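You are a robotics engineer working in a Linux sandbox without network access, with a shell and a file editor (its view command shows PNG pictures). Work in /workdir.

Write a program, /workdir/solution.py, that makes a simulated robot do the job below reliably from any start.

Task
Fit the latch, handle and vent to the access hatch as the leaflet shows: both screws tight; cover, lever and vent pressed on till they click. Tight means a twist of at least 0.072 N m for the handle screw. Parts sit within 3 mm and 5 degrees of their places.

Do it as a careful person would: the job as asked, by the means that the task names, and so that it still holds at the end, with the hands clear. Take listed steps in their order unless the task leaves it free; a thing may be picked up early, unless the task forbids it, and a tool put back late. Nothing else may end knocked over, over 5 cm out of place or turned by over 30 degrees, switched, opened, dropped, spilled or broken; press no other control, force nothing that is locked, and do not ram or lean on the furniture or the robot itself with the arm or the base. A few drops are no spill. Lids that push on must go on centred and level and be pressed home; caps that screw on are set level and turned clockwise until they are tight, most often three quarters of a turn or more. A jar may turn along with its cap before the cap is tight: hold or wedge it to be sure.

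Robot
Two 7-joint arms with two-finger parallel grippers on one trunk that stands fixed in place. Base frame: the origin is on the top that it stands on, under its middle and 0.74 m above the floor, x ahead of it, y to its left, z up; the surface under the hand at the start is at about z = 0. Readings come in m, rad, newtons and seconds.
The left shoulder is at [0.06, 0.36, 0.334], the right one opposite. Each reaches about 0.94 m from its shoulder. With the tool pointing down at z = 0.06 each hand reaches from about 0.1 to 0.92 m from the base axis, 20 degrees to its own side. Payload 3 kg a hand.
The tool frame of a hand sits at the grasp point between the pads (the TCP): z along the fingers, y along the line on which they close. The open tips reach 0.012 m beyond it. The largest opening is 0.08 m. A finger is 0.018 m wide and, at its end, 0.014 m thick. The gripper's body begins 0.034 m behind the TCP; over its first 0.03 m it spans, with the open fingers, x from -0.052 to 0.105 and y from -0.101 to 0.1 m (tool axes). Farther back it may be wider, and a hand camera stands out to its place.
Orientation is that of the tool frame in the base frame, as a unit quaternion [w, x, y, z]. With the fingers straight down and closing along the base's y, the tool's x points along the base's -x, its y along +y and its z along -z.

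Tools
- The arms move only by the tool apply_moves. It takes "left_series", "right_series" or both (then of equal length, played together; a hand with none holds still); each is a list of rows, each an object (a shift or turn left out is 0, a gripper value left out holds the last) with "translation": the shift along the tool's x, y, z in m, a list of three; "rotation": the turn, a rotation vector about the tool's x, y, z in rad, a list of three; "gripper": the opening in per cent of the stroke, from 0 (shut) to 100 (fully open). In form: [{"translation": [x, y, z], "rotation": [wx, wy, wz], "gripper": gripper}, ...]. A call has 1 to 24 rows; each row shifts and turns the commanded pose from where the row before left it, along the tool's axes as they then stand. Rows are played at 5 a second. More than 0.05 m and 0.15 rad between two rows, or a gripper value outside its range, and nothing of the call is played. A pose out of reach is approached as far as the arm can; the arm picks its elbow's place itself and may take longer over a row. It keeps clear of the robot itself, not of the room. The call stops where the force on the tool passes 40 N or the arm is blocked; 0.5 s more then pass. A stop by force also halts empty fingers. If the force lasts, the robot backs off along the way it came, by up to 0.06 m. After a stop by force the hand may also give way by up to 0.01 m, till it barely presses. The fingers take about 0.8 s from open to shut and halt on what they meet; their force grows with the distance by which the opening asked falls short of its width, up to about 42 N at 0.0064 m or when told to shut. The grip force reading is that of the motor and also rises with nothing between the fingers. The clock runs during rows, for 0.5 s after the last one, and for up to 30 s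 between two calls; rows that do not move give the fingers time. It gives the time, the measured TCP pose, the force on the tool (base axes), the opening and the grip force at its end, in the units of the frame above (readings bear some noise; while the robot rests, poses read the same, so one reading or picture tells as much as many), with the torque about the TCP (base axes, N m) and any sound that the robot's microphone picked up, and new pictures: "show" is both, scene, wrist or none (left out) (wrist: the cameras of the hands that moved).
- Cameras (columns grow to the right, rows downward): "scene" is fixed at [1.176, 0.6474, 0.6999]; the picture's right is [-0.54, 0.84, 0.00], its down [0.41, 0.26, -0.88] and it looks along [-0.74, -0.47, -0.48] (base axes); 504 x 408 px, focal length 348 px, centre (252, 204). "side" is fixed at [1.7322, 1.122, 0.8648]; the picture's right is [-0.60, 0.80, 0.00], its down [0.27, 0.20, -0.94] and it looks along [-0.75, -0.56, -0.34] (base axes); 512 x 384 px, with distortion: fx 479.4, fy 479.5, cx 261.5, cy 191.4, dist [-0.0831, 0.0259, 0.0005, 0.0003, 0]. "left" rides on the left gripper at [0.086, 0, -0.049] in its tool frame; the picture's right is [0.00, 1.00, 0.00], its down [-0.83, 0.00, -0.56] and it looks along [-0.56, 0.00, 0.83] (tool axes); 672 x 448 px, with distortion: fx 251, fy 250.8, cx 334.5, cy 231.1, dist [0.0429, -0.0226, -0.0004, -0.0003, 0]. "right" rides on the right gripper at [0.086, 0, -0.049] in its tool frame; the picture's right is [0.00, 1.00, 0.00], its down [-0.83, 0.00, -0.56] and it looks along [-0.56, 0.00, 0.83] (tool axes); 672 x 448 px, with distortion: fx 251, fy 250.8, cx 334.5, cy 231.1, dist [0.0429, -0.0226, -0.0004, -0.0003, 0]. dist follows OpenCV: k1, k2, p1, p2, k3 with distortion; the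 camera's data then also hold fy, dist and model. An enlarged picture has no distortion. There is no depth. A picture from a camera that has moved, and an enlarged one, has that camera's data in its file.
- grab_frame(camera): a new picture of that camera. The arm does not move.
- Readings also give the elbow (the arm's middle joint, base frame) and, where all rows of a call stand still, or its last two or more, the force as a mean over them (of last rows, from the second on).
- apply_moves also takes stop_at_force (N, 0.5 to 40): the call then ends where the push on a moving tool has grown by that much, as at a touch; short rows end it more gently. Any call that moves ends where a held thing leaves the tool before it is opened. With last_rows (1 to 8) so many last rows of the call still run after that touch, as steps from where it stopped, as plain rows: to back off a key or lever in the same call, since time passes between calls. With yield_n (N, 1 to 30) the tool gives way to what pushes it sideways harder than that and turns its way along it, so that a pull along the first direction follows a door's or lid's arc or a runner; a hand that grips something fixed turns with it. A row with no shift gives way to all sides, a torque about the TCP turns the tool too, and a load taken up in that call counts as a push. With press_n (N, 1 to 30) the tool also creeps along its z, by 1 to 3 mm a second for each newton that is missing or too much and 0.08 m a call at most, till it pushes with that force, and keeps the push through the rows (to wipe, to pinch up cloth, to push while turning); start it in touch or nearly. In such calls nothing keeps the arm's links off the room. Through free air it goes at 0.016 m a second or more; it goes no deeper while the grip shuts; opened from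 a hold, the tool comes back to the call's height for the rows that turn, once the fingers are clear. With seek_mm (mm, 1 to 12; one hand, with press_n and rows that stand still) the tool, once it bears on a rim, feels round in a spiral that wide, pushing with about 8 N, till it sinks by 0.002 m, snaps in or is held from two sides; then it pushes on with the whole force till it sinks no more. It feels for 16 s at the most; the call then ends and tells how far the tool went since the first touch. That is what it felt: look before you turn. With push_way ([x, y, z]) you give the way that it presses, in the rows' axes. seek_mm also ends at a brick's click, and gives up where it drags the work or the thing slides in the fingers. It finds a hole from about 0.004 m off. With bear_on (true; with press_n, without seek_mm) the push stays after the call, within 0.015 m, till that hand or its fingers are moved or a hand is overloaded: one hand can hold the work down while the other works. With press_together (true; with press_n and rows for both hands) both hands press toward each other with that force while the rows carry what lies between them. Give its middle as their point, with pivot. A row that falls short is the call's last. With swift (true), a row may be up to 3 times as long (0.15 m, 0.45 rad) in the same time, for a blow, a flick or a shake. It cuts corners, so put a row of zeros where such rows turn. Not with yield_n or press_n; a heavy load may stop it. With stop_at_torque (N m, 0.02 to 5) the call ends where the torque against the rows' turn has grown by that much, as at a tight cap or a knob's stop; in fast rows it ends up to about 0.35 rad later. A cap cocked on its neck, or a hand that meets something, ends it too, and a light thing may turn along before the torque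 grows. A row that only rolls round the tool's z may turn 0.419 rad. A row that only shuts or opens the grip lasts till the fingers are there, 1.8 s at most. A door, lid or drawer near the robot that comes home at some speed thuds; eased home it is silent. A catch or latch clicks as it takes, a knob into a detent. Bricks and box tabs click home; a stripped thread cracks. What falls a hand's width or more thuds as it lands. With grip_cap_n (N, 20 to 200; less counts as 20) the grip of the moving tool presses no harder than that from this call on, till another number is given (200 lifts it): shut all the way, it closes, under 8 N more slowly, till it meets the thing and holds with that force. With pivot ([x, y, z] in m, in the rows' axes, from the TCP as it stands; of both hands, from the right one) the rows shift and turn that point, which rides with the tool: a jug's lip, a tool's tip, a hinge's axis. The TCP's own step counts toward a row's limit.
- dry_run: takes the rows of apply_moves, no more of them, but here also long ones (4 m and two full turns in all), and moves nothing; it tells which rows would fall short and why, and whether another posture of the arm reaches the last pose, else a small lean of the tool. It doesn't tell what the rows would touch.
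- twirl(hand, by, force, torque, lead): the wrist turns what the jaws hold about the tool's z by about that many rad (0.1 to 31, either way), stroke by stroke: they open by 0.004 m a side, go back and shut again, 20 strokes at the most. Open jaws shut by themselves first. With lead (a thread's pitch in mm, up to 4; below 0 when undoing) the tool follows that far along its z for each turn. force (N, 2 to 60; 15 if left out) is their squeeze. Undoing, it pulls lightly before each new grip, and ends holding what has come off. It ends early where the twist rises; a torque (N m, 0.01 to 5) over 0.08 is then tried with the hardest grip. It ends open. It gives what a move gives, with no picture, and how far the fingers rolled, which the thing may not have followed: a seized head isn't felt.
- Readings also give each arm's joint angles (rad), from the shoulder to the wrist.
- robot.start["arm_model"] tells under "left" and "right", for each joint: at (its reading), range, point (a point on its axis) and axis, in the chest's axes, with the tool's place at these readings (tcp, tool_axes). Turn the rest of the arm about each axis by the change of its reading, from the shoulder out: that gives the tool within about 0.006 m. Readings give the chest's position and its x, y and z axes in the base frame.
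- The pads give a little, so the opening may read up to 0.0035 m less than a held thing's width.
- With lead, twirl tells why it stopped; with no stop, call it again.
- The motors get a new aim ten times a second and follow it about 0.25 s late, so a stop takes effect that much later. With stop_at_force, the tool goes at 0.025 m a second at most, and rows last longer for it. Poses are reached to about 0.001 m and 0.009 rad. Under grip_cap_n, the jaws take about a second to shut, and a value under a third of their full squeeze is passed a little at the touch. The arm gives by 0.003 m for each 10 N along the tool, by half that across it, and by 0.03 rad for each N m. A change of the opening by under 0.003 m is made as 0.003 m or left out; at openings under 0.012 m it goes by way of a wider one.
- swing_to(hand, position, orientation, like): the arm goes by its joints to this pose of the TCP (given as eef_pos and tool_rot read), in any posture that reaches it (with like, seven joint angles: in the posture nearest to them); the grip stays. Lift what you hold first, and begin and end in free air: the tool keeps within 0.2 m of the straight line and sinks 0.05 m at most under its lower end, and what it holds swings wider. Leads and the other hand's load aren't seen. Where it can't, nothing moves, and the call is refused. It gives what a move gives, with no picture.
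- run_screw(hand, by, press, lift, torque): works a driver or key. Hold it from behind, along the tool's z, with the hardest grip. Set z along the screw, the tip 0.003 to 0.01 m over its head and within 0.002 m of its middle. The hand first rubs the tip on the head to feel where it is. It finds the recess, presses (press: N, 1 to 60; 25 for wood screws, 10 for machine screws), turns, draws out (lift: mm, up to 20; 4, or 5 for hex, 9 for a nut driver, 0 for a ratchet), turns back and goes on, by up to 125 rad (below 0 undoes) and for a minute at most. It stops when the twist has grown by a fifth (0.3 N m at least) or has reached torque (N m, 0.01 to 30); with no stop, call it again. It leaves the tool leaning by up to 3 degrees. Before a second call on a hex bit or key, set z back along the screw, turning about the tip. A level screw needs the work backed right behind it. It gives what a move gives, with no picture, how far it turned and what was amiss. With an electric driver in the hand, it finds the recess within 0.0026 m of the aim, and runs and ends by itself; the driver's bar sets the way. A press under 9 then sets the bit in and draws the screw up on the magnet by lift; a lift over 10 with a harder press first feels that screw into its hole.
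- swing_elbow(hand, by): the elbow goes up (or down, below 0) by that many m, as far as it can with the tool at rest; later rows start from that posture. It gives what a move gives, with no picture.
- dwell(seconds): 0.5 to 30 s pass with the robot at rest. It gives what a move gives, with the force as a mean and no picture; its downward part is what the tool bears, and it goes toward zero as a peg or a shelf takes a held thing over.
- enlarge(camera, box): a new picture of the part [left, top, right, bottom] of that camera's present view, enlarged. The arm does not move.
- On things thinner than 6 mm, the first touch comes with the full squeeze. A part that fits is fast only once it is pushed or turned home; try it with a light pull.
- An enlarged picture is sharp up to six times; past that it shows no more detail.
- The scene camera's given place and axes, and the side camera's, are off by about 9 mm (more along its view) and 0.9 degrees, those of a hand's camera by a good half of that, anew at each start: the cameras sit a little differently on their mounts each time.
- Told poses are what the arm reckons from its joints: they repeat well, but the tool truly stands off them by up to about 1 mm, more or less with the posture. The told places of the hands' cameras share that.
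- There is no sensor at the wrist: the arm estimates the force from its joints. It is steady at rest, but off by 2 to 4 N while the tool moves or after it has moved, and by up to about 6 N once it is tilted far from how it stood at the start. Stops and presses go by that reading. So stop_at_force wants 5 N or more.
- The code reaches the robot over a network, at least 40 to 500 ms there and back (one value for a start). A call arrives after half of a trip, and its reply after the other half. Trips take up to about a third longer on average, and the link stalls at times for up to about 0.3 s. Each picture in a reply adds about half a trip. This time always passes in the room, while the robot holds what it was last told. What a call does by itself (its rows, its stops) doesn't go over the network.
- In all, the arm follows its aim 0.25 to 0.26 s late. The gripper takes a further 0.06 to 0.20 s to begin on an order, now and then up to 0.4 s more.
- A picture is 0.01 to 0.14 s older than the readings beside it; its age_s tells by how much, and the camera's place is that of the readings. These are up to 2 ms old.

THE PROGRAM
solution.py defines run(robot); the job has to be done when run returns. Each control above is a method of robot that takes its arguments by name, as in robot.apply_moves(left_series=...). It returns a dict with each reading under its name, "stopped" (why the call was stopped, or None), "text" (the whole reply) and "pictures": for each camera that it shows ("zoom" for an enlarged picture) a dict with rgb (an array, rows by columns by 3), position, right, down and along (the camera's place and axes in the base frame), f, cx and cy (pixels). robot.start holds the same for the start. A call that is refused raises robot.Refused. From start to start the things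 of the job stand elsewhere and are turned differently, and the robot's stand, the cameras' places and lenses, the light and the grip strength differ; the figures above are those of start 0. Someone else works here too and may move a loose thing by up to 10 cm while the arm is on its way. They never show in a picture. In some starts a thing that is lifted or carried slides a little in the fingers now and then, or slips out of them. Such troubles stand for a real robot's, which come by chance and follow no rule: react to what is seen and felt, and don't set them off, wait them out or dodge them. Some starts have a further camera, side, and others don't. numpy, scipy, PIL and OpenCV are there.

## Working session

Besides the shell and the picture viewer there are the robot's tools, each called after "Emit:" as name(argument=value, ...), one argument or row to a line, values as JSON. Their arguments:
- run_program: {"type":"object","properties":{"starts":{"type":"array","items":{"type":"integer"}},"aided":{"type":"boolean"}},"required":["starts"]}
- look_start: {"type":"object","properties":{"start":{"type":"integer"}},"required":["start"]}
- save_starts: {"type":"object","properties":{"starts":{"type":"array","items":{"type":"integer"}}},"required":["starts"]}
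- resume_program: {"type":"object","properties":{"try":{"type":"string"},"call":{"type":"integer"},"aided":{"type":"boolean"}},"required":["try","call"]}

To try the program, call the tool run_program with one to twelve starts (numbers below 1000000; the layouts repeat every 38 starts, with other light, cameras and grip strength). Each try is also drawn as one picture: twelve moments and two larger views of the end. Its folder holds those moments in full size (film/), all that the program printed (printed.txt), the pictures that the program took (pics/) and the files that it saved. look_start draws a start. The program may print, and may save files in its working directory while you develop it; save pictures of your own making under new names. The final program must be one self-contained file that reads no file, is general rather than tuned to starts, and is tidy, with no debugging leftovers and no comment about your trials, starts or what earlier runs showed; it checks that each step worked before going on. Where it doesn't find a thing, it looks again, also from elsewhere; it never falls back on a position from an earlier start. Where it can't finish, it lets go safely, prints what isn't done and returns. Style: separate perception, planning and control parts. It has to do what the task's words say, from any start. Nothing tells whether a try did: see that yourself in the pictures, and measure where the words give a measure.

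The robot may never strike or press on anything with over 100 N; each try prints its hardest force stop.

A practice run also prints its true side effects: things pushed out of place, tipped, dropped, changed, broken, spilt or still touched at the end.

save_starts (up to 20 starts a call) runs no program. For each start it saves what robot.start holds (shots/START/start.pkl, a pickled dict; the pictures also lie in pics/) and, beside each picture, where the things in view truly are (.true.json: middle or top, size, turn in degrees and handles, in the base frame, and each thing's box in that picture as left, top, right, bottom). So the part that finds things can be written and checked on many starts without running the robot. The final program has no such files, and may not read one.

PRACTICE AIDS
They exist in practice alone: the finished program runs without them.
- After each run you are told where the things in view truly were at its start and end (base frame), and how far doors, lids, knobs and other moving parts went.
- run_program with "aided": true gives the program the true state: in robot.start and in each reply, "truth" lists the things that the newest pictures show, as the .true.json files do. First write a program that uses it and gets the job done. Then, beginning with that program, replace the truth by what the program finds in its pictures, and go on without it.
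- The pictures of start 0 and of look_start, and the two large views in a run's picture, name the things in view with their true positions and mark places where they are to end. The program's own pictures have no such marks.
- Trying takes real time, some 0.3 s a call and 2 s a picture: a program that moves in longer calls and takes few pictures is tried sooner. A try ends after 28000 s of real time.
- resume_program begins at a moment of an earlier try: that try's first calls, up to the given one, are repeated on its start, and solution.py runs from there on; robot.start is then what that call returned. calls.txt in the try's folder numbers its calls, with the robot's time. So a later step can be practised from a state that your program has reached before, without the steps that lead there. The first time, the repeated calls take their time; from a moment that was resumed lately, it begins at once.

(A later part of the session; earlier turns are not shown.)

```bash
cd /workdir; wc -l src/*.py; cat src/e_planning.py
```

```text
   127 src/a_geometry.py
    99 src/b_models.py
   189 src/b_parts.py
   246 src/c_perception.py
   360 src/c_search.py
   109 src/d_kinematics.py
   297 src/e_planning.py
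   228 src/f_choices.py
   324 src/f_moves.py
   153 src/g_control.py
   286 src/h_sight.py
   198 src/i_handling.py
   366 src/j_job.py
  2982 total


# ======================================================================================
# Planning: clearance and routes
# ======================================================================================

class Trouble(Exception):
    """A step did not work as it was planned."""


class Unreachable(Trouble):
    """The arm has no way to where it is wanted."""


class Cramped(Trouble):
    """The working hand has no room, and nothing that it could move would give it any."""


class Slid(Trouble):
    """A part no longer sits in the fingers as the plan has it."""


class Thing:
    """A part with its last known pose, which is None while it is lost or held."""

    def __init__(self, name, kind, pose=None, seat=None):
        self.name, self.kind, self.pose, self.seat = name, kind, pose, seat
        self.fitted = False
        self.is_tight = False
        self.presses = self.misses = 0
        self.taken_from = None
        self.last_place = None
        self.searched = []

    @property
    def middle(self):
        return apply(self.pose, self.kind.middle)


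class World:
    """What is known about the room."""

    MAST = (False, shift(-0.03, 0, 0.5), np.array([0.11, 0.07, 0.5]))
    UNSEEN = (False, shift(0.85, 0, 0), np.array([0.65, 1.2, 0.37]))
    BENCH_TOP = np.array([[-0.2, -0.1], [0.57, 0.27]])

    def __init__(self):
        self.bench = None
        self.is_surveyed = False
        self.hatch, self.driver = Thing("hatch", HATCH), Thing("driver", DRIVER)
        self.parts = [Thing(seat.name, seat.kind, seat=seat) for seat in SEATS]
        self.things = [self.hatch, self.driver, *self.parts]
        self.arms = {}
        self.sounds = ""
        self.mishaps = []

    def riders(self):
        """The parts that are in or on the hatch."""
        return [part for part in self.parts if part.fitted or part.pose is not None
                and is_inside(False, np.array([0.125, 0.095, 0.2]), apply(inverse(self.hatch.pose), part.middle))]

    def loose(self):
        return [part for part in self.parts if part.pose is not None and not part.fitted]

    def move_hatch(self, pose):
        for part in self.riders():
            part.pose = rigid(pose @ inverse(self.hatch.pose) @ part.pose)
        self.hatch.pose = rigid(pose)

    def shapes(self, without=()):
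        """The holders and the things, each with its pose."""
        fixed = [] if self.bench is None else [(HOLDERS, self.bench), (LEAFLET, self.bench)]
        return fixed + [(t.kind.shape, t.pose) for t in self.things if t.pose is not None and t not in without]

    def solids(self, without=()):
        return [solid for shape, pose in self.shapes(without) for solid in shape.placed(pose)]

    def obstacles(self, side, without=()):
        fixed = [self.UNSEEN] if self.bench is None else SURROUNDINGS.placed(self.bench)
        if self.bench is not None and not self.is_surveyed:
            fixed.append((True, self.bench, np.array([0.06, 0.06, 0.24])))
        others = [solid for other, solids in self.arms.items() if other != side for solid in solids]
        return Solids(fixed + [self.MAST] + others + self.solids(without))

    def overhang(self, points):
        """How far points lie beyond the edge of the bench."""
        local = apply(inverse(self.bench), points)[..., :2]
        return np.maximum(self.BENCH_TOP[0] - local, local - self.BENCH_TOP[1]).max(-1)


class Solids:
    """Boxes and cylinders, with the distances of other things from them."""

    def __init__(self, placed):
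        self.round, self.poses, self.halves = (np.array(column) for column in zip(*placed))
        self.spans = self.extents(slice(None), self.poses[:, :3, :3])

    def distances(self, points):
        axes = self.poses[:, :3, :3]
        local = points @ np.hstack(list(axes)) - np.einsum("oj,oji->oi", self.poses[:, :3, 3], axes).ravel()
        local = np.abs(local).reshape(points.shape[:-1] + (-1, 3))
        local[..., self.round, 0] = np.hypot(local[..., self.round, 0], local[..., self.round, 1])
        local[..., self.round, 1] = 0
        beyond = local - self.halves
        return np.linalg.norm(np.maximum(beyond, 0), axis=-1) + np.minimum(beyond.max(-1), 0)

    def extents(self, index, axes):
        """How far solids reach along axes that are given in their own frames."""
        sizes = np.abs(axes) * self.halves[index, None]
        return sizes[..., 2] + np.where(self.round[index, None], np.hypot(sizes[..., 0], sizes[..., 1]),
                                        sizes[..., 0] + sizes[..., 1])

    def lowest(self, poses):
        """The height of our lowest point, for each pose that we may be put in."""
        placed = np.asarray(poses)[:, None] @ self.poses
        return (placed[..., 2, 3] - self.extents(slice(None), placed[..., 2:3, :3])[..., 0]).min(1)

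    def gaps(self, others, poses, far=0.03, enough=-np.inf):
        """For each pose of the other solids and each of these, at least how far it is from all of ours.

        A pose is not looked at further once one of its gaps is found to be under enough.
        """
        placed = np.asarray(poses)[:, None] @ others.poses
        centres, spans = placed[..., :3, 3], others.extents(slice(None), placed[..., :3, :3])
        gaps = np.full(placed.shape[:2], far)
        for o, pose in enumerate(self.poses):
            offsets = centres - pose[:3, 3]
            n, k = np.nonzero(np.all(np.abs(offsets) - spans - self.spans[o] < gaps[..., None], -1)
                              & (gaps.min(1, keepdims=True) >= enough))
            if not len(n):
                continue
            theirs, offset = placed[n, k, :3, :3].transpose(0, 2, 1) @ pose[:3, :3], offsets[n, k] @ pose[:3, :3]
            apart = np.full(len(n), -np.inf)
            for axes_of in (self.face_axes, self.edge_axes):
                near = np.nonzero(apart < gaps[n, k])[0]
                if len(near):
                    axes = axes_of(theirs[near], offset[near])
                    along = np.abs(axes @ offset[near, :, None])[..., 0] - self.extents([o], axes)
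                    along -= others.extents(k[near], axes @ theirs[near].transpose(0, 2, 1))
                    apart[near] = np.maximum(apart[near], along.max(1))
            gaps[n, k] = np.minimum(gaps[n, k], apart)
        return gaps

    @staticmethod
    def face_axes(theirs, offset):
        radial = unit(offset[:, None] * (1, 1, 0) + 1e-7)
        return np.concatenate([np.broadcast_to(np.eye(3), theirs.shape), theirs, radial], 1)

    @staticmethod
    def edge_axes(theirs, _):
        return unit(np.concatenate([theirs @ skew(axis) for axis in np.eye(3)], 1) + 1e-7)


@functools.lru_cache(maxsize=None)
def hand_solids(millimetres):
    return Solids(hand_shape(millimetres * MM).solids)


class Space:
    """The room that one arm has, with its fingers at some opening and maybe a load between them.

    A load is a kind and its pose in the tool frame.
    """

    BODY_MARGIN = np.where(np.arange(len(hand_shape(0).solids)) < 8, 0, 2 * MM)
    ARM_MARGIN = 8 * MM
    FOOT_MARGIN = 18 * MM
    FREE = 12 * MM
    CLUTTER = 56 * MM

    def __init__(self, world, arm, opening, load=None, without=()):
        self.world, self.arm, self.load = world, arm, load
        self.obstacles = world.obstacles(arm.side, without)
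        self.hand = hand_solids(round(opening / MM))
        self.carried = None if load is None else Solids(load[0].shape.placed(load[1]))

    def hand_gaps(self, poses):
        return (self.obstacles.gaps(self.hand, poses) - self.BODY_MARGIN).min(1)

    def gaps(self, poses):
        """The clearance in free air, which begins above whatever may lie on the bench unnoticed."""
        gaps = np.minimum(self.hand_gaps(poses), self.hand.lowest(poses) - self.CLUTTER)
        if self.load is not None:
            gaps = np.min([gaps, self.obstacles.gaps(self.carried, poses).min(1), self.carried.lowest(poses) - self.CLUTTER], 0)
        return gaps

    def arm_gaps(self, joints):
        """The clearance of the links from the room, and of forearm and hand from the arm's own foot."""
        arm, links = self.arm, self.arm.links(joints)
        centres, tools = arm.spheres(links), links[:, 7] @ arm.tool
        moving, lower, outer = arm.sphere_links >= 2, arm.sphere_links <= 2, arm.sphere_links >= 5
        room = self.obstacles.distances(centres[:, moving]).min(-1) - arm.radii[moving]
        own = (np.linalg.norm(centres[:, outer, None] - centres[:, None, arm.sphere_links <= 1], axis=-1)
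               - arm.radii[outer, None] - arm.radii[arm.sphere_links <= 1])
        in_tool = (centres[:, lower] - tools[:, None, :3, 3]) @ tools[:, :3, :3]
        hand = self.hand.distances(in_tool).min(-1) - arm.radii[lower]
        return np.min([room.min(1) - self.ARM_MARGIN, own.min((1, 2)) - self.FOOT_MARGIN, hand.min(1)], 0)

    def postures(self, *poses):
        """Postures at the first pose from which the arm can glide through the others, and their costs.

        In a glide the arm goes on to whichever posture is nearest.
        """
        later = None
        for index, pose in reversed(list(enumerate(poses))):
            joints = self.arm.postures(pose)
            costs = np.where(self.arm.slack(joints) > 0.02, 0.0, np.inf)
            if later is not None:
                distance, angle = difference(pose, poses[index + 1])
                nearest = np.linalg.norm(joints[:, None] - later[0], axis=-1).argmin(1)
                is_smooth = np.abs(joints - later[0][nearest]).max(1) < 0.2 + 6 * distance + 1.5 * angle
                costs = np.maximum(costs, np.where(is_smooth, later[1][nearest], np.inf))
            good = np.nonzero(costs < np.inf)[0]
            if len(good):
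                gaps = self.arm_gaps(joints[good])
                crowding = np.where(gaps < 0, np.inf, 1.5 * np.maximum(1 - gaps / (20 * MM), 0))
                costs[good] = np.maximum(costs[good], self.arm.strain(joints[good]) + crowding)
            later = joints, costs
            if not np.any(costs < np.inf):
                break
        return joints[costs < np.inf], costs[costs < np.inf]

    def best_posture(self, now, *poses):
        """The best of these postures for an arm that comes from the given one, and its cost."""
        joints, costs = self.postures(*poses)
        if not len(joints):
            return None, np.inf
        costs = costs + 0.3 * np.abs(joints - now).max(1) + 0.1 * np.linalg.norm(joints - now, axis=1)
        return joints[np.argmin(costs)], costs.min()

    def lifted(self, pose, least=0.0):
        """The pose raised till the hand is in free air, or None."""
        poses = np.array([moved(pose, EZ * height) for height in np.arange(least, least + 0.24, 0.01)])
        free = np.nonzero(self.gaps(poses) > self.FREE + 4 * MM)[0]
        return poses[free[0]] if len(free) else None

    def can_swing(self, a, b):
        shares = np.linspace(0, 1, 3 + int(np.abs(b - a).sum() / 0.06))
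        joints = a + shares[:, None] * (b - a)
        tools = self.arm.links(joints)[:, 7] @ self.arm.tool
        places = tools[:, :3, 3]
        line = places[0] + shares[:, None] * (places[-1] - places[0])
        if np.linalg.norm(places - line, axis=1).max() > 0.16 or places[:, 2].min() < line[:, 2].min() - 0.04:
            return False
        if self.load is not None:
            overhang, leans = self.world.overhang(places), np.arccos(-tools[:, 2, 2].clip(-1, 1))
            if overhang.max() > max(overhang[[0, -1]].max() + 5 * MM, -0.04):
                return False
            if leans.max() > leans[[0, -1]].max() + 25 * DEG:
                return False
        for gaps, wanted in ((self.gaps(tools), self.FREE), (self.arm_gaps(joints), 0)):
            if gaps.min() < min(wanted, gaps[0] - 1 * MM):
                return False
        return True

    def stops_between(self, a, b, random):
        """Postures that a route may pass through, in ever wider batches."""
        ends = [self.arm.forward(a), self.arm.forward(b)]
        for wide in (0, 0, 0.5, 1, 1, 1.5, 1.5):
            batch = []
            for share, height in itertools.product((0, 0.25, 0.5, 0.75, 1), (0.04, 0.12)):
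                near = np.clip(a + share * (b - a) + random.normal(0, 0.5 * wide, 7), self.arm.low, self.arm.high)
                pose = self.arm.forward(near)
                pose[:3, 3] = blend(*ends, share)[:3, 3] + random.normal(0, 0.01 + 0.05 * wide, 3)
                pose[2, 3] = max(pose[2, 3], 0.05) + height * (1 + wide)
                pose = self.lifted(pose)
                joints = [] if pose is None else self.postures(pose)[0]
                if len(joints):
                    batch.append(joints[np.argmin(np.linalg.norm(joints - near, axis=1))])
            yield batch

    def route(self, a, b):
        """The postures to swing through from a to b, or None."""
        if self.can_swing(a, b):
            return [b]
        nodes, checked = [a, b], {(0, 1): False}
        for batch in self.stops_between(a, b, np.random.default_rng(1)):
            nodes += batch
            heights = np.array([self.arm.forward(node)[2, 3] for node in nodes])
            costs = 0.8 + 1.35 * np.abs(np.array(nodes)[:, None] - nodes).max(-1) + (2 if self.load is None else 6) * heights
            while True:
                for edge, passable in checked.items():
                    costs[edge] = costs[edge] if passable else np.inf
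                before = csgraph.dijkstra(costs, indices=0, return_predecessors=True)[1]
                if before[1] < 0:
                    break
                chain = [1]
                while chain[0]:
                    chain.insert(0, before[chain[0]])
                for i, j in zip(chain, chain[1:]):
                    if (i, j) not in checked:
                        checked[i, j] = self.can_swing(nodes[i], nodes[j])
                    if not checked[i, j]:
                        break
                else:
                    return [nodes[i] for i in chain[1:]]
        return None
```

```bash
cd /workdir; cat src/g_control.py
```

```text
# ======================================================================================
# Control: one arm with its gripper and camera
# ======================================================================================

class Hand:
    FULL_OPENING = 0.08
    TOLD_MOUNT = frame((0.086, 0, -0.049), axes_from((-0.5623, 0, 0.8269), (-0.8269, 0, -0.5623)))

    def __init__(self, robot, side, world):
        self.robot, self.side, self.world = robot, side, world
        self.arm = Arm(robot.start, side)
        self.load = None
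        self.read(robot.start)
        self.aim = self.pose
        self.mount, self.camera_shifts = np.eye(4), []
        self.lens = self.picture_of(robot.start["pictures"][side])

    def read(self, reply):
        w, x, y, z = reply[f"{self.side}_tool_rot"]
        self.pose = frame(reply[f"{self.side}_eef_pos"], Rotation.from_quat([x, y, z, w]).as_matrix())
        self.joints = np.array(reply[f"{self.side}_joint angles"])
        self.opening = reply[f"{self.side}_finger_gap"]
        self.force = np.array(reply[f"{self.side}_wrist_force"])
        self.world.sounds += reply.get("heard") or ""
        centres = self.arm.spheres(self.arm.links(self.joints[None]))[0]
        self.world.arms[self.side] = ([(True, frame(c), np.full(3, r + 0.02)) for c, r in zip(centres, self.arm.radii)]
                                      + [(False, self.pose @ shift(0.025, 0, -0.08), np.array([0.11, 0.13, 0.12]))])
        return reply

    def space(self, opening=None, without=()):
        return Space(self.world, self.arm, self.opening if opening is None else opening, self.load, without)

    def go(self, pose, *onward, posture=None, without=()):
        """Swings through free air to the pose, in a posture from which it can glide through the onward ones."""
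        if posture is None:
            posture = self.space(without=without).best_posture(self.joints, pose, *onward)[0]
        route = None if posture is None else self.space().route(self.joints, posture)
        if route is None:
            raise Unreachable("there is no free way for the arm")
        for joints in route[:-1]:
            self.swing(self.arm.forward(joints), joints)
        self.swing(pose, route[-1])

    def go_to_any(self, options):
        """Goes to the start of the first of the options (cost, poses, posture) that it can get to."""
        for _, poses, posture in options:
            with contextlib.suppress(Unreachable):
                self.go(poses[0], posture=posture)
                return poses
        raise Unreachable("the arm can't reach the place")

    def swing(self, pose, joints, halvings=1):
        """Goes by the joints. A swing that is refused is split, and in the end made along straight lines."""
        x, y, z, w = Rotation.from_matrix(pose[:3, :3]).as_quat()
        try:
            self.settle(pose, self.read(self.robot.swing_to(hand=self.side, position=pose[:3, 3].tolist(),
                                                            orientation=[w, x, y, z], like=joints.tolist())))
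        except self.robot.Refused:
            between = np.linspace(self.joints, joints, 7)[1:-1]
            if halvings:
                self.swing(self.arm.forward(between[2]), between[2], halvings - 1)
                self.swing(pose, joints, halvings - 1)
            else:
                self.glide(*map(self.arm.forward, between), pose, step=20 * MM)
        if self.aim is not pose and difference(self.aim, pose)[0] > 0.1 * MM:
            raise Unreachable("the arm did not get to where it was sent")

    def settle(self, wanted, reply):
        """Keeps track of the pose that the motors aim at, and of whether the load is still there."""
        distance, angle = difference(self.pose, wanted)
        give = 8 * MM + 0.4 * MM * np.linalg.norm(self.force)
        self.aim = self.pose if reply["stopped"] or distance > give or angle > 0.1 else wanted
        if self.load is not None and (self.opening < 1 * MM or "left the" in (reply["stopped"] or "")):
            name, self.load = self.load[0].name, None
            raise Trouble(f"the {name} slipped out of the fingers")

    def play(self, rows, **options):
        return self.read(self.robot.apply_moves(**{f"{self.side}_series": rows}, **options))

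    def glide(self, *poses, step=15 * MM, **options):
        """Moves along straight lines through the poses, by at most a step per row. Tells how far short it ended."""
        path = [self.aim]
        for pose in poses:
            distance, angle = difference(path[-1], pose)
            count = max(1, math.ceil(max(distance / step, angle / min(8 * step, 0.14))))
            path += [blend(path[-1], pose, (i + 1) / count) for i in range(count)]
        for first in range(0, len(path) - 1, 24):
            part = path[first:first + 25]
            steps = [inverse(a) @ b for a, b in zip(part, part[1:])]
            reply = self.play([{"translation": s[:3, 3].tolist(), "rotation": vector_of(s[:3, :3]).tolist()}
                               for s in steps], **options)
            self.settle(part[-1], reply)
            if self.aim is not part[-1]:
                break
        return difference(self.pose, poses[-1])[0]

    def feel_along(self, *poses, force=8, step=4 * MM):
        """Glides till it meets something. A stop that does not come again at the same place was no touch."""
        poses, before = list(poses), np.inf
        while True:
            short = self.glide(poses[0], step=step, stop_at_force=force)
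            if short < 1.5 * MM and len(poses) > 1:
                poses, before = poses[1:], np.inf
            elif short < 1.5 * MM or before - short < 2 * MM:
                return difference(self.pose, poses[-1])[0]
            else:
                before = short
                self.glide(blend(self.pose, poses[0], -3 * MM / short))

    def get_clear(self):
        """Lifts the hand into free air."""
        lifted = self.space().lifted(self.aim)
        if lifted is not None and difference(lifted, self.aim)[0] > 1 * MM:
            self.glide(lifted, step=8 * MM)

    def set_opening(self, opening):
        if abs(opening - self.opening) > 1.5 * MM:
            self.play([{"gripper": float(np.clip(100 * opening / self.FULL_OPENING, 0, 100))}])

    def open_wide(self, *places):
        """Takes the empty fingers out of the camera's view, if there is room for that here and at the places."""
        is_free = self.load is None and self.space(self.FULL_OPENING).gaps([self.pose, *places]).min() > 8 * MM
        if is_free:
            self.set_opening(self.FULL_OPENING)
        return is_free

    def grip(self, force):
        self.play([{"gripper": 0}], grip_cap_n=force)

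    def zoom(self, points, margin=0.0, is_of_load=False):
        """An enlarged picture of the part of the view that holds the points."""
        pixels, depth = self.lens.project(np.array(points), self.pose @ self.TOLD_MOUNT @ self.mount)
        low, high = np.clip([pixels.min(0), pixels.max(0)], 0, self.lens.size)
        half = (high - low) / 2 + margin * self.lens.focal / depth.min()
        half = self.lens.size / 2 * np.clip((2 * half / self.lens.size).max(), 1 / 6, 1)
        middle = np.clip((low + high) / 2, half, self.lens.size - half)
        reply = self.robot.enlarge(camera=self.side, box=[*(middle - half).tolist(), *(middle + half).tolist()])
        picture = self.picture_of(reply["pictures"]["zoom"])
        self.pose = picture.told @ inverse(self.TOLD_MOUNT)
        picture.in_the_way = hand_shape(self.opening).placed(self.pose)[:9]
        if self.load is not None and not is_of_load:
            picture.in_the_way += self.load[0].shape.placed(self.pose @ self.load[1])
        return picture

    def wide_picture(self):
        return self.picture_of(self.robot.grab_frame(camera=self.side)["pictures"][self.side])

    def picture_of(self, data):
        """The camera's told places stand off the tool's readings by a steady shift, which is taken out."""
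        self.camera_shifts.append(data["position"] - place_of(self.pose @ self.TOLD_MOUNT))
        return Picture({**data, "position": data["position"] - np.median(self.camera_shifts, 0)}, self.mount)
```

```bash
cd /workdir; cat src/f_choices.py; cat src/d_kinematics.py
```

```text
# ======================================================================================
# Planning: views and grasps
# ======================================================================================

def downward(yaw, pitch=0.0):
    """The tool pointing down with its camera facing along yaw; pitch turns the camera downward."""
    return rotations(EZ, yaw) @ rotations(EY, pitch) @ np.diag([-1.0, 1.0, -1.0])


def cheapest(space, now, options, count=1, limit=12):
    """Of options (cost, poses), so many of the best that the arm can reach, as (cost, poses, posture)."""
    found = []
    for cost, poses in sorted(options, key=lambda option: option[0]):
        if len(found) >= limit or len(found) >= count and cost >= found[count - 1][0]:
            break
        posture, strain = space.best_posture(now, *poses)
        if posture is not None:
            found = sorted([*found, (cost + strain, poses, posture)], key=lambda option: option[0])
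    return found[:count]


def plan_views(hand, points, distance, slant, earlier=(), azimuth=None, without=()):
    """Tool poses that show the points well, and from another side than earlier eyes did."""
    space, solids, middle = hand.space(), hand.world.solids(without), points.mean(0)
    offset = place_of(hand.TOLD_MOUNT)
    options = []
    for around, lean, scale in itertools.product(np.arange(16) * math.pi / 8, (0, -14 * DEG, 14 * DEG), (1, 1.4, 1.9)):
        way = bearing(around, slant + lean)
        eye = middle + way * distance * scale
        cost = 5 * hidden(points, eye, solids).mean() + abs(lean) + 1.5 * (scale - 1)
        cost += sum(4 * max(0.0, 0.8 - angle_between(way, other - middle)) for other in earlier)
        cost += 0 if azimuth is None else 2 * abs(wrap(around - azimuth))
        rotation = downward(around + math.pi, max(0.0, 26 * DEG - slant - lean) + min(0.0, 45 * DEG - slant - lean))
        pose = frame(eye - rotation @ offset, rotation)
        if hand.load is not None:
            cost += 8 * pose[2, 3] + 30 * max(0.0, hand.world.overhang(place_of(pose)) + 0.06)
        options.append((cost + 0.2 * difference(pose, hand.pose)[1], [pose]))
    free = space.gaps([poses[0] for _, poses in options]) > Space.FREE + 5 * MM
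    return cheapest(space, hand.joints, itertools.compress(options, free), 4)


def plan_rest(hand):
    """A pose high over the arm's own foot, out of the other arm's way."""
    side = np.sign(hand.arm.shoulder[1])
    return frame(hand.arm.shoulder + (0.27, 0.14 * side, 0.17), downward(0.5 * side))


class Grasps:
    """Ways to hold a part: tool poses in its frame, the points pinched, the widths there and costs."""

    TIP = 12 * MM

    def __init__(self, rows):
        self.poses, self.points, self.widths, self.costs = (np.array(column) for column in zip(*rows))

    @classmethod
    def in_use(cls, hand):
        return cls([(inverse(hand.load[1]), np.zeros(3), hand.opening + 1 * MM, 0.0)])


@functools.lru_cache(maxsize=None)
def grasps_of(kind):
    """All the ways to hold a kind of part in which only the pads touch it."""
    rows, own = [], Solids(kind.shape.solids)
    for rank, (point, axis, width, past) in enumerate(kind.pinches):
        spots = [(0, depth) for depth in np.linspace(3 * MM, Grasps.TIP - past, 7 if past < 9 * MM else 1)]
        if 0 < past < 9 * MM:
            spots += itertools.product((-4.5 * MM, 4.5 * MM), np.arange(5 * MM, Grasps.TIP - past, 1.7 * MM)[[0, -1]])
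        poses, costs = [], []
        for sign, angle, (across, depth) in itertools.product((1, -1), np.arange(48) * 7.5 * DEG, spots):
            rotation = rotations(axis, angle) @ axes_from(np.cross(axis, EY if axis[0] == 1 else EX), sign * axis)
            shallow = (depth - 3 * MM) / max(Grasps.TIP - past - 3 * MM, 1 * MM)
            poses.append(frame(point - rotation @ (across, 0, depth), rotation))
            costs.append(0.15 * rank + 0.8 * shallow ** 2 + 40 * abs(across))
        gaps = own.gaps(hand_solids(round(width / MM + 3)), poses)
        clear = (gaps[:, 4:].min(1) > 1 * MM) & (gaps[:, :4].min(1) > 0.8 * MM)
        rows += [(poses[i], point, width, costs[i]) for i in np.nonzero(clear)[0]]
    return Grasps(rows)


Reach = collections.namedtuple("Reach", "cost grasp held opening tool out over is_nudged")


class Access:
    """The ways in which a hand can get at a part that is at some pose, to take it or to leave it there.

    Empty, the hand comes from "out" or goes there; with the part it passes through "over".
    The part travels the given way for its last stretch. With a nudge, a turn about the vertical
    and a shift toward one finger, the hand stands off by so much and the closing fingers move the part.
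    """

    def __init__(self, hand, kind, pose, play, without=(), way=-0.03 * EZ, grasps=None, wanted=True, nudge=(0, 0)):
        self.hand, self.kind, self.pose, self.way, self.without = hand, kind, pose, way, without
        self.grasps = grasps = grasps or grasps_of(kind)
        self.part, self.solved, self.is_nudged = Solids(kind.shape.placed(pose)), {}, any(nudge)
        copies = pose @ np.array(kind.symmetries)
        upward = np.einsum("ci,gij->gcj", copies[:, 2, :3], grasps.poses[:, :3, :3])
        lean, roll = np.arccos(-upward[..., 2].clip(-1, 1)), np.arcsin(np.abs(upward[..., 1]).clip(0, 1))
        most_roll = 8 * DEG if kind.is_round and len(grasps.costs) > 1 else 40 * DEG
        # Pinched by its ends, a part that is askew would be turned away instead of into line.
        wanted = wanted & ((grasps.widths < 1.6 * kind.radius) | (nudge[0] == 0))
        possible = (lean < 62 * DEG) & (roll < most_roll) & wanted[:, None]
        self.grasp, self.copy = np.nonzero(possible)
        self.costs = 0.6 * (lean[possible] / (30 * DEG)) ** 2 + 2 * roll[possible]
        self.tools = copies[self.copy] @ grasps.poses[self.grasp]
        room = play + 2 * abs(nudge[1]) + min(2 * kind.radius, 0.06) * math.sin(abs(nudge[0]))
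        self.openings = np.minimum(grasps.widths[self.grasp] + room, hand.FULL_OPENING)
        if self.is_nudged:
            points = np.einsum("nij,nj->ni", copies[self.copy, :3, :3], grasps.points[self.grasp]) + copies[self.copy, :3, 3]
            self.tools[:, :3, 3] -= points
            self.tools = turn(EZ, nudge[0]) @ self.tools
            self.tools[:, :3, 3] += points + unit(self.tools[:, :3, 1] * (1, 1, 0)) * nudge[1]
        for tool in hand.world.mishaps:
            self.costs[(np.einsum("nij,ij->n", self.tools[:, :3, :3], tool[:3, :3]) > 2.93)
                       & (np.linalg.norm(self.tools[:, :3, 3] - tool[:3, 3], axis=1) < 15 * MM)] = np.inf
        self.obstacles = hand.world.obstacles(hand.side, without)
        for opening in set(self.openings):
            these = np.nonzero(self.openings == opening)[0]
            self.costs[these] += self.tightness(opening, self.tools[these])
        self.priors = np.full(len(grasps.costs), np.inf)
        np.minimum.at(self.priors, self.grasp, self.costs)
        self.usable = self.priors < np.inf

    def tightness(self, opening, tools):
        fingers = hand_solids(round(opening / MM))
        gaps = self.obstacles.gaps(fingers, tools, 8 * MM, 0.0) - Space.BODY_MARGIN
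        tips, body = gaps[:, :4].min(1), gaps[:, 4:].min(1)
        free = (tips > 0.5 * MM) & (body > 0)
        if self.is_nudged and free.any():
            free[free] = self.part.gaps(fingers, tools[free], 2 * MM).min(1) > 1.5 * MM
        return np.where(free, 0.4 * np.maximum(1 - tips / (2 * MM), 0) + 0.5 * np.maximum(1 - body / (6 * MM), 0), np.inf)

    def way_out(self, space, tool):
        """The poses by which the empty hand gets clear: straight up, or first back along the fingers."""
        for back in (0, 0.025, 0.045, 0.08):
            turning = tool @ shift(z=-back)
            poses = [blend(tool, turning, share) for share in np.linspace(0, 1, 7)[1:-1]]
            poses += [moved(turning, EZ * height) for height in np.arange(0, 0.25, 0.01)]
            from_part = self.part.gaps(space.hand, poses).min(1)
            # Fingers that had to back out from under the part must be well clear of it before they rise.
            from_part[5:] -= 6 * MM * bool(back)
            gaps = np.minimum(space.hand_gaps(poses), from_part)
            free = np.nonzero(np.minimum(gaps, space.hand.lowest(poses) - Space.CLUTTER)[8:] > Space.FREE + 4 * MM)[0]
            if len(free) and gaps[:8 + free[0]].min() > 0:
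                return [turning, poses[8 + free[0]]] if back else [poses[8 + free[0]]]
        return None

    def way_over(self, space, tool):
        """The poses by which the hand gets clear with the part. It may brush what the part lay against."""
        start = moved(tool, -self.way)
        upright = self.way[2] < 0
        for back in (0, 0.025, 0.045, 0.08) if upright else (0,):
            lifted = tool if back else start
            turning = moved(lifted, EZ * 3 * MM) @ shift(z=-back) if back else start
            over = space.lifted(turning)
            if over is not None:
                poses = [blend(a, b, share) for a, b in ((tool, turning), (turning, over)) for share in np.arange(1, 9) / 8]
                brushing = self.obstacles.gaps(space.carried, [tool, *poses]).min(1)
                if space.hand_gaps(poses).min() > -0.5 * MM and brushing.min() > min(brushing[0], 0) - 2 * MM:
                    return [turning, over]
        return None

    def reach(self, row):
        hand, index, tool = self.hand, self.grasp[row], self.tools[row]
        empty = Space(hand.world, hand.arm, self.openings[row], None, self.without)
        held = inverse(self.kind.symmetries[self.copy[row]] @ self.grasps.poses[index])
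        loaded = Space(hand.world, hand.arm, self.grasps.widths[index], (self.kind, held), self.without)
        if self.is_nudged:
            before, after = (self.obstacles.gaps(loaded.carried, [pose]).min() for pose in (self.pose @ inverse(held), tool))
            if after < min(before, 0) - 1.5 * MM:
                return None
        if not len(empty.postures(tool)[0]):
            return None
        out = self.way_out(empty, tool)
        over = out and self.way_over(loaded, tool)
        if not over:
            return None
        cost = self.costs[row] + empty.best_posture(hand.joints, *out[::-1], tool, *over)[1]
        return Reach(cost, index, held, self.openings[row], tool, out, over, self.is_nudged) if cost < np.inf else None

    def solve(self, index):
        """The best reach with one of the grasps, or None."""
        if index not in self.solved:
            rows, best = np.nonzero((self.grasp == index) & (self.costs < np.inf))[0], None
            priors = self.costs[rows] + [0.3 * difference(self.tools[row], self.hand.pose)[1] for row in rows]
            for prior, row in sorted(zip(priors, rows)):
                if best is not None and prior >= best.cost:
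                    break
                reach = self.reach(row)
                best = reach if best is None or reach and reach.cost < best.cost else best
            self.solved[index] = best
        return self.solved[index]


class Choice:
    """Accesses to several places as one. Each comes with the cost of choosing it."""

    def __init__(self, options):
        self.options, self.grasps = options, options[0][1].grasps
        self.priors = np.min([cost + access.priors for cost, access in options], 0)
        self.usable = self.priors < np.inf

    def solve(self, index):
        reaches = [reach._replace(cost=reach.cost + cost) for cost, access in self.options
                   if access.usable[index] and (reach := access.solve(index))]
        return min(reaches, key=lambda reach: reach.cost, default=None)


def best_transfer(*accesses, patience=40):
    """The cost and the reaches of the best grasp that serves at all the places, or None."""
    grasps = accesses[0].grasps
    priors = grasps.costs + sum(access.priors for access in accesses)
    best, found = None, 0
    for _ in range(patience):
        index = np.argmin(priors)
        if priors[index] == np.inf or best is not None and (priors[index] > best[0] - 0.5 or found > 5):
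            break
        reaches = list(itertools.takewhile(bool, (access.solve(index) for access in accesses)))
        alike = np.einsum("gij,ij->g", grasps.poses[:, :3, :3], grasps.poses[index, :3, :3]) > 2.9
        priors[alike] += 0.05 if len(reaches) == len(accesses) else 0.7
        priors[index] = np.inf
        if len(reaches) == len(accesses):
            found += 1
            cost = grasps.costs[index] + sum(reach.cost for reach in reaches)
            best = (cost, *reaches) if best is None or cost < best[0] else best
    return best


# ======================================================================================
# Planning: the arms
# ======================================================================================

def angle_about(axis, a, b):
    """The turn about an axis that takes the vectors a to the vectors b."""
    return np.arctan2(np.cross(a, b) @ axis, np.sum(a * b, -1) - (a @ axis) * (b @ axis))


def angles_about_two(first, second, a, b):
    """Both ways to take a to b by a turn about the second axis and then one about the first.

    The axes are at right angles. Each way comes with the mask of the rows for which it exists.
    """
    along_first, along_second = b @ first, a @ second
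    rest = np.sum(a * a, -1) - along_first ** 2 - along_second ** 2
    across = np.sqrt(np.maximum(rest, 0))[:, None] * np.cross(first, second)
    middle = along_first[:, None] * first + along_second[:, None] * second
    return [(angle_about(first, c, b), angle_about(second, a, c), rest > 0)
            for c in (middle + across, middle - across)]


class Arm:
    """Kinematics of one arm, with its links as rows of spheres."""

    def __init__(self, start, side):
        model = start["arm_model"][side]
        chest = frame(start["chest position"], np.array(start["chest axes"]).T)
        self.side = side
        self.low, self.high = np.array(model["range"]).T
        self.axes = unit(np.array(model["axis"]) @ chest[:3, :3].T)
        self.points = apply(chest, model["point"])
        self.tool = chest @ frame(model["tcp"], Rotation.from_matrix(np.array(model["tool_axes"]).T).as_matrix())
        straight = self.links(-np.array([model["at"]]))[0]
        self.axes = np.array([straight[i + 1, :3, :3] @ self.axes[i] for i in range(7)])
        self.points = np.array([apply(straight[i + 1], self.points[i]) for i in range(7)])
        self.tool = straight[7] @ self.tool
        self.shoulder, self.elbow, self.wrist = shoulder, elbow, wrist = self.points[[1, 3, 5]]
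        upper, fore, across = self.axes[2], self.axes[4], self.axes[3]
        flange = apply(self.tool, (0, 0, -0.21))
        spheres = ([(0, shoulder - EZ * d, 0.085) for d in (0.1, 0.2, 0.28)]
                   + [(1, shoulder + self.axes[1] * d, 0.07) for d in (-0.06, 0.06)]
                   + [(2, shoulder + upper * np.sign(upper @ (elbow - shoulder)) * d, 0.068) for d in (0.1, 0.17, 0.24)]
                   + [(3, elbow + across * d, 0.062) for d in (-0.055, 0.055)]
                   + [(5, wrist - fore * np.sign(fore @ (wrist - elbow)) * d, 0.066) for d in (0.3, 0.23, 0.16)]
                   + [(5, wrist - fore * np.sign(fore @ (wrist - elbow)) * d + self.axes[5] * side, 0.056)
                      for d in (0.09, 0) for side in (-0.07, 0, 0.03)]
                   + [(6, flange + self.tool[:3, 2] * d, 0.052) for d in (-0.035, 0.01)])
        self.sphere_links = np.array([link for link, _, _ in spheres])
        self.sphere_points = np.array([[*point, 1] for _, point, _ in spheres])
        self.radii = np.array([radius for _, _, radius in spheres])

    def links(self, joints):
        """For each posture, the motions of the foot and the seven links from the zero posture."""
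        poses = np.tile(np.eye(4), (len(joints), 8, 1, 1))
        for i in range(7):
            step = np.tile(np.eye(4), (len(joints), 1, 1))
            step[:, :3, :3] = rotations(self.axes[i], joints[:, i])
            step[:, :3, 3] = self.points[i] - step[:, :3, :3] @ self.points[i]
            poses[:, i + 1] = poses[:, i] @ step
        return poses

    def forward(self, joints):
        return self.links(np.array([joints]))[0, 7] @ self.tool

    def postures(self, pose, last=None):
        """The elbow-bent postures within the joint ranges that put the tool at the pose."""
        if last is None:
            last = np.arange(self.low[6] + 0.03, self.high[6], 0.06)
        motion = pose @ inverse(self.tool)
        seen = apply(inverse(motion), self.shoulder) - self.points[6]
        seen = rotations(self.axes[6], last) @ seen + self.points[6] - self.wrist
        upper, fore = self.shoulder - self.elbow, self.wrist - self.elbow
        cosine = (upper @ upper + fore @ fore - np.sum(seen ** 2, -1)) / (
            2 * np.linalg.norm(upper) * np.linalg.norm(fore))
        reached = np.abs(cosine) < 1
        last, seen = last[reached], seen[reached]
        bend = wrap(angle_about(self.axes[3], fore, upper) - np.arccos(cosine[reached]))
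        found = [np.zeros((0, 7))]
        wanted = rotations(self.axes[3], -bend) @ upper - fore
        for fifth, sixth, exists in angles_about_two(self.axes[4], self.axes[5], seen, wanted):
            below = (rotations(self.axes[3], bend) @ rotations(self.axes[4], fifth)
                     @ rotations(self.axes[5], sixth) @ rotations(self.axes[6], last))
            above = motion[:3, :3] @ below.transpose(0, 2, 1)
            along = np.tile(self.axes[2], (len(last), 1))
            for first, second, _ in angles_about_two(self.axes[0], self.axes[1], along, above @ self.axes[2]):
                rest = rotations(self.axes[1], -second) @ rotations(self.axes[0], -first) @ above
                third = angle_about(self.axes[2], self.axes[1], rest @ self.axes[1])
                found.append(np.column_stack([first, second, third, bend, fifth, sixth, last])[exists])
        found = np.vstack(found)
        return found[np.all((found > self.low) & (found < self.high), 1)]

    def spheres(self, links):
        """The centres of the spheres that wrap the arm, for each posture."""
        return np.einsum("nkij,kj->nki", links[:, self.sphere_links, :3], self.sphere_points)

    def slack(self, joints):
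        """How far the postures are from the ends of the joint ranges."""
        return np.minimum(joints - self.low, self.high - joints).min(-1)

    def strain(self, joints):
        """A cost for postures near the ends of the ranges, stretched out or twisted round."""
        slack = self.slack(joints)
        near_end = 1.2 * np.maximum(1 - slack / 0.45, 0) ** 2 + 3 * np.maximum(1 - slack / 0.12, 0)
        stretched = np.maximum(1.0 - joints[:, 3], 0)
        twisted_round = np.maximum(np.abs(joints[:, [2, 4]]) - 1.4, 0).sum(1) + 3 * np.maximum(0.1 - joints[:, 5], 0)
        return near_end + 2 * stretched + twisted_round + 0.1 * np.abs(joints[:, [2, 4]]).sum(1)
```

```bash
cd /workdir; cat src/i_handling.py
```

```text
# ======================================================================================
# Control: taking, putting down and making room
# ======================================================================================

class Handling:
    """Moves things about with one hand."""

    FIRM, GENTLE = 200, 25

    def __init__(self, hand):
        self.hand, self.sight, self.world = hand, Sight(hand), hand.world
        self.held = None

    def take(self, thing, reach):
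        """Takes a thing and measures how it is held. Till it is gripped, the reach counts as one to avoid."""
        hand, kind, planned = self.hand, thing.kind, thing.pose
        if not hand.open_wide(reach.out[-1]):
            hand.set_opening(reach.opening)
        self.world.mishaps.append(reach.tool)
        hand.go(*reach.out[::-1], reach.tool, *reach.over, without=[thing])
        if not self.sight.glance(thing, GLANCE_SPREAD):
            raise Trouble(f"the {thing.name} is not where it was")
        correction = thing.pose @ inverse(planned)
        way_in = [correction @ pose for pose in (*reach.out[::-1], reach.tool)]
        hand.set_opening(reach.opening)
        if hand.feel_along(*way_in[1:]) > 2 * MM:
            hand.glide(*way_in[-2::-1])
            raise Trouble(f"the fingers met something on their way to the {thing.name}")
        hand.grip(self.GENTLE if kind in (COVER, VENT) else self.FIRM)
        if hand.opening < max(0.5 * grasps_of(kind).widths[reach.grasp] - 3 * MM, 1 * MM):
            hand.set_opening(reach.opening)
            hand.glide(*way_in[-2::-1])
            raise Trouble(f"the fingers missed the {thing.name}")
        self.world.mishaps.pop()
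        unturned = inverse(hand.pose) @ thing.pose
        unturned[1, 3] -= apply(unturned, place_of(inverse(reach.held)))[1]
        thing.taken_from, thing.pose = thing.pose, None
        self.held, hand.load = thing, (kind, reach.held)
        tool = way_in[-1]
        if kind is LEVER and is_on_spindle(self.world, thing.taken_from):
            # Askew, the lever would take the spindle along.
            tool = flat(*place_of(thing.taken_from), yaw_of(thing.taken_from)) @ inverse(reach.held)
            hand.glide(tool, step=4 * MM)
        hand.glide(*(moved(tool, place_of(pose) - place_of(reach.tool)) for pose in reach.over), step=8 * MM)
        self.sight.measure_load(thing, [blend(reach.held, unturned, share) for share in (0.5, 1)] if reach.is_nudged else ())

    def let_go(self, opening, way_out):
        """Opens the fingers and leaves by a way that is given as seen from the tool."""
        hand, thing, tool = self.hand, self.held, self.hand.aim
        thing.pose = hand.pose @ hand.load[1]
        self.held = hand.load = None
        hand.set_opening(opening)
        hand.glide(*(tool @ pose for pose in way_out), step=8 * MM)

    def put_down(self, places, anyhow=False):
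        """Leaves the held part at the best of the places, or wherever it first touches there. Tells if it did."""
        hand, part = self.hand, self.held
        for _ in range(3):
            reaches = plan_putting(hand, part, places)
            if not reaches:
                break
            reach, held = reaches[0], hand.load[1]
            hand.go(*reach.over[::-1], reach.tool, *reach.out, without=[part])
            if not anyhow:
                self.sight.measure_load(part)
                if has_shifted(part.kind, held, hand.load[1], 2.5 * MM):
                    continue
            hand.glide(reach.over[0])
            if hand.feel_along(reach.tool) < 4 * MM or anyhow:
                self.let_go(reach.opening, [inverse(reach.tool) @ pose for pose in reach.out])
                return True
            hand.glide(*reach.over)
            places = [place for place in places if np.linalg.norm(place[1][:2, 3] - (reach.tool @ held)[:2, 3]) > 0.03]
        return False

    def empty_hand(self):
        """Gets rid of the held part, even if it is not known just how it sits in the fingers."""
        hand, part = self.hand, self.held
        places = [(0, pose) for pose in stopovers(self.world, part)]
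        places += [(1 + rank, pose) for rank, pose in parking_places(self.world, part, [])]
        with contextlib.suppress(Trouble):
            if self.put_down(places, True) or self.put_down([(cost, as_held(hand, pose)) for cost, pose in places], True):
                return
        if not self.note_drop():
            hand.feel_along(frame((*hand.aim[:2, 3], 0), hand.aim[:3, :3]))
            self.let_go(min(hand.opening + 6 * MM, hand.FULL_OPENING), [inverse(hand.aim) @ moved(hand.aim, EZ * 0.06)])

    def put_away(self):
        """Lifts the hand into free air, without any part in it."""
        self.note_drop()
        self.hand.get_clear()
        if self.held in self.world.parts:
            self.empty_hand()
            self.hand.get_clear()

    def rest(self):
        """Takes the hand out of the other one's way. It keeps the driver if it holds it."""
        self.put_away()
        self.hand.go(self.hand.space().lifted(plan_rest(self.hand)))

    def note_drop(self):
        """Tells whether the held thing has left the fingers, and if so, notes where to look for it."""
        hand, thing = self.hand, self.held
        if thing is None or hand.load is not None:
            return False
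        self.held, thing.last_place = None, place_of(hand.pose)
        likely = [thing.taken_from] + ([self.world.hatch.pose @ thing.seat.home] if thing.seat else [])
        thing.pose = next((pose for pose in likely if np.linalg.norm((place_of(pose) - thing.last_place)[:2]) < 0.03), None)
        return True

    def park(self, part, keep_out):
        """Moves a loose part out of the way, if it can be reached, and tells whether it could."""
        self.sight.locate(part)
        places = list(parking_places(self.world, part, keep_out))
        reach = plan_fetch(self.hand, part, lambda: places)
        if reach:
            self.take(part, reach)
            if not self.put_down(places):
                self.empty_hand()
        return bool(reach)

    def drag_hatch(self, goal):
        """Slides the hatch over the bench by one of its walls, in as many strokes as that takes."""
        hand, world, lift = self.hand, self.world, EZ * 45 * MM
        for stroke in range(5):
            distance, angle = difference(world.hatch.pose, goal)
            if distance + 0.12 * angle < (8 + 3 * stroke) * MM:
                return
            planned = world.hatch.pose
            drag = plan_drag(hand, hatch_path(planned, goal))
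            if not drag and stroke:
                return
            if not drag:
                raise Trouble("the hatch could not be slid to where it is needed")
            tools, opening, posture = drag
            hand.set_opening(opening)
            hand.go(moved(tools[0], lift), posture=posture)
            around = level_points(frame((*tools[0][:2, 3], 0)), (-0.065, 0.065), (-0.065, 0.065), HATCH_TOP)
            self.sight.refit_hatch([hand.zoom(around)], place_of(tools[0]))
            grasp = inverse(planned) @ tools[0]
            if hand.feel_along(world.hatch.pose @ grasp) < 2 * MM:
                hand.grip(self.FIRM)
                hand.glide(*tools[1:], step=5 * MM)
                world.move_hatch(flat(*(hand.pose @ inverse(grasp))[:2, 3], 0, yaw_of(hand.pose @ inverse(grasp))))
                hand.set_opening(opening)
            hand.glide(moved(hand.pose, lift), step=8 * MM)
            self.sight.locate_hatch()

    def move_hatch(self, wishes=()):
        for path, in_the_way, keep_out in itertools.islice(plan_hatch_move(self.hand, wishes), 4):
            if all(self.park(part, keep_out) for part in in_the_way):
                return self.drag_hatch(path[-1])
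        raise Cramped("there is no room to move the hatch")

    def make_way(self, part, at_seat):
        """Moves what keeps the hand from a part, or from its seat."""
        hand, world = self.hand, self.world
        others = [other for other in world.loose() if other is not part]
        if at_seat:
            accesses, movable = [seat_accesses(hand, part, others)[0][1]], others
        elif part in world.riders():
            accesses, movable = sources(hand, part, others), others
        else:
            accesses, movable = sources(hand, part, [world.hatch, *world.riders(), *others]), [world.hatch, *others]
        rooms = [swept_by(reach, part.kind) for reach in some_reaches(accesses)]
        options = [(room, blockers_of(room, movable)) for room in rooms]
        for room, blockers in sorted(options, key=lambda option: len(option[1]) + 2 * (world.hatch in option[1]))[:4]:
            if blockers == [world.hatch]:
                return self.move_hatch([room for room, blockers in options if blockers == [world.hatch]])
            if blockers and all(self.park(other, room) for other in blockers if other is not world.hatch):
                return
        raise Cramped(f"the hand can't get at the {part.name}" + "'s seat" * at_seat)

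    def fetch(self, part):
        """Gets the part into the hand in a way that lets it go to its seat, and gives the reach there."""
        hand, world = self.hand, self.world
        for _ in range(9):
            if self.held is None:
                if not leaves_seats_free(world, world.hatch.pose[None]).all():
                    self.move_hatch()
                self.sight.locate(part)
            seat = Choice(seat_accesses(hand, part))
            stops = functools.cache(functools.partial(rank_stopovers, hand, part, seat))
            if self.held is None:
                is_open = bool(best_transfer(seat))
                reach = is_open and plan_fetch(hand, part, stops, seat)
                if not reach:
                    self.make_way(part, at_seat=not is_open)
                    continue
                self.take(part, reach)
            delivery = plan_delivery(hand, part)
            if delivery:
                return delivery
            if not self.put_down(stops()):
                self.empty_hand()
        raise Cramped(f"the {part.name} could not be got into the right grip")
```

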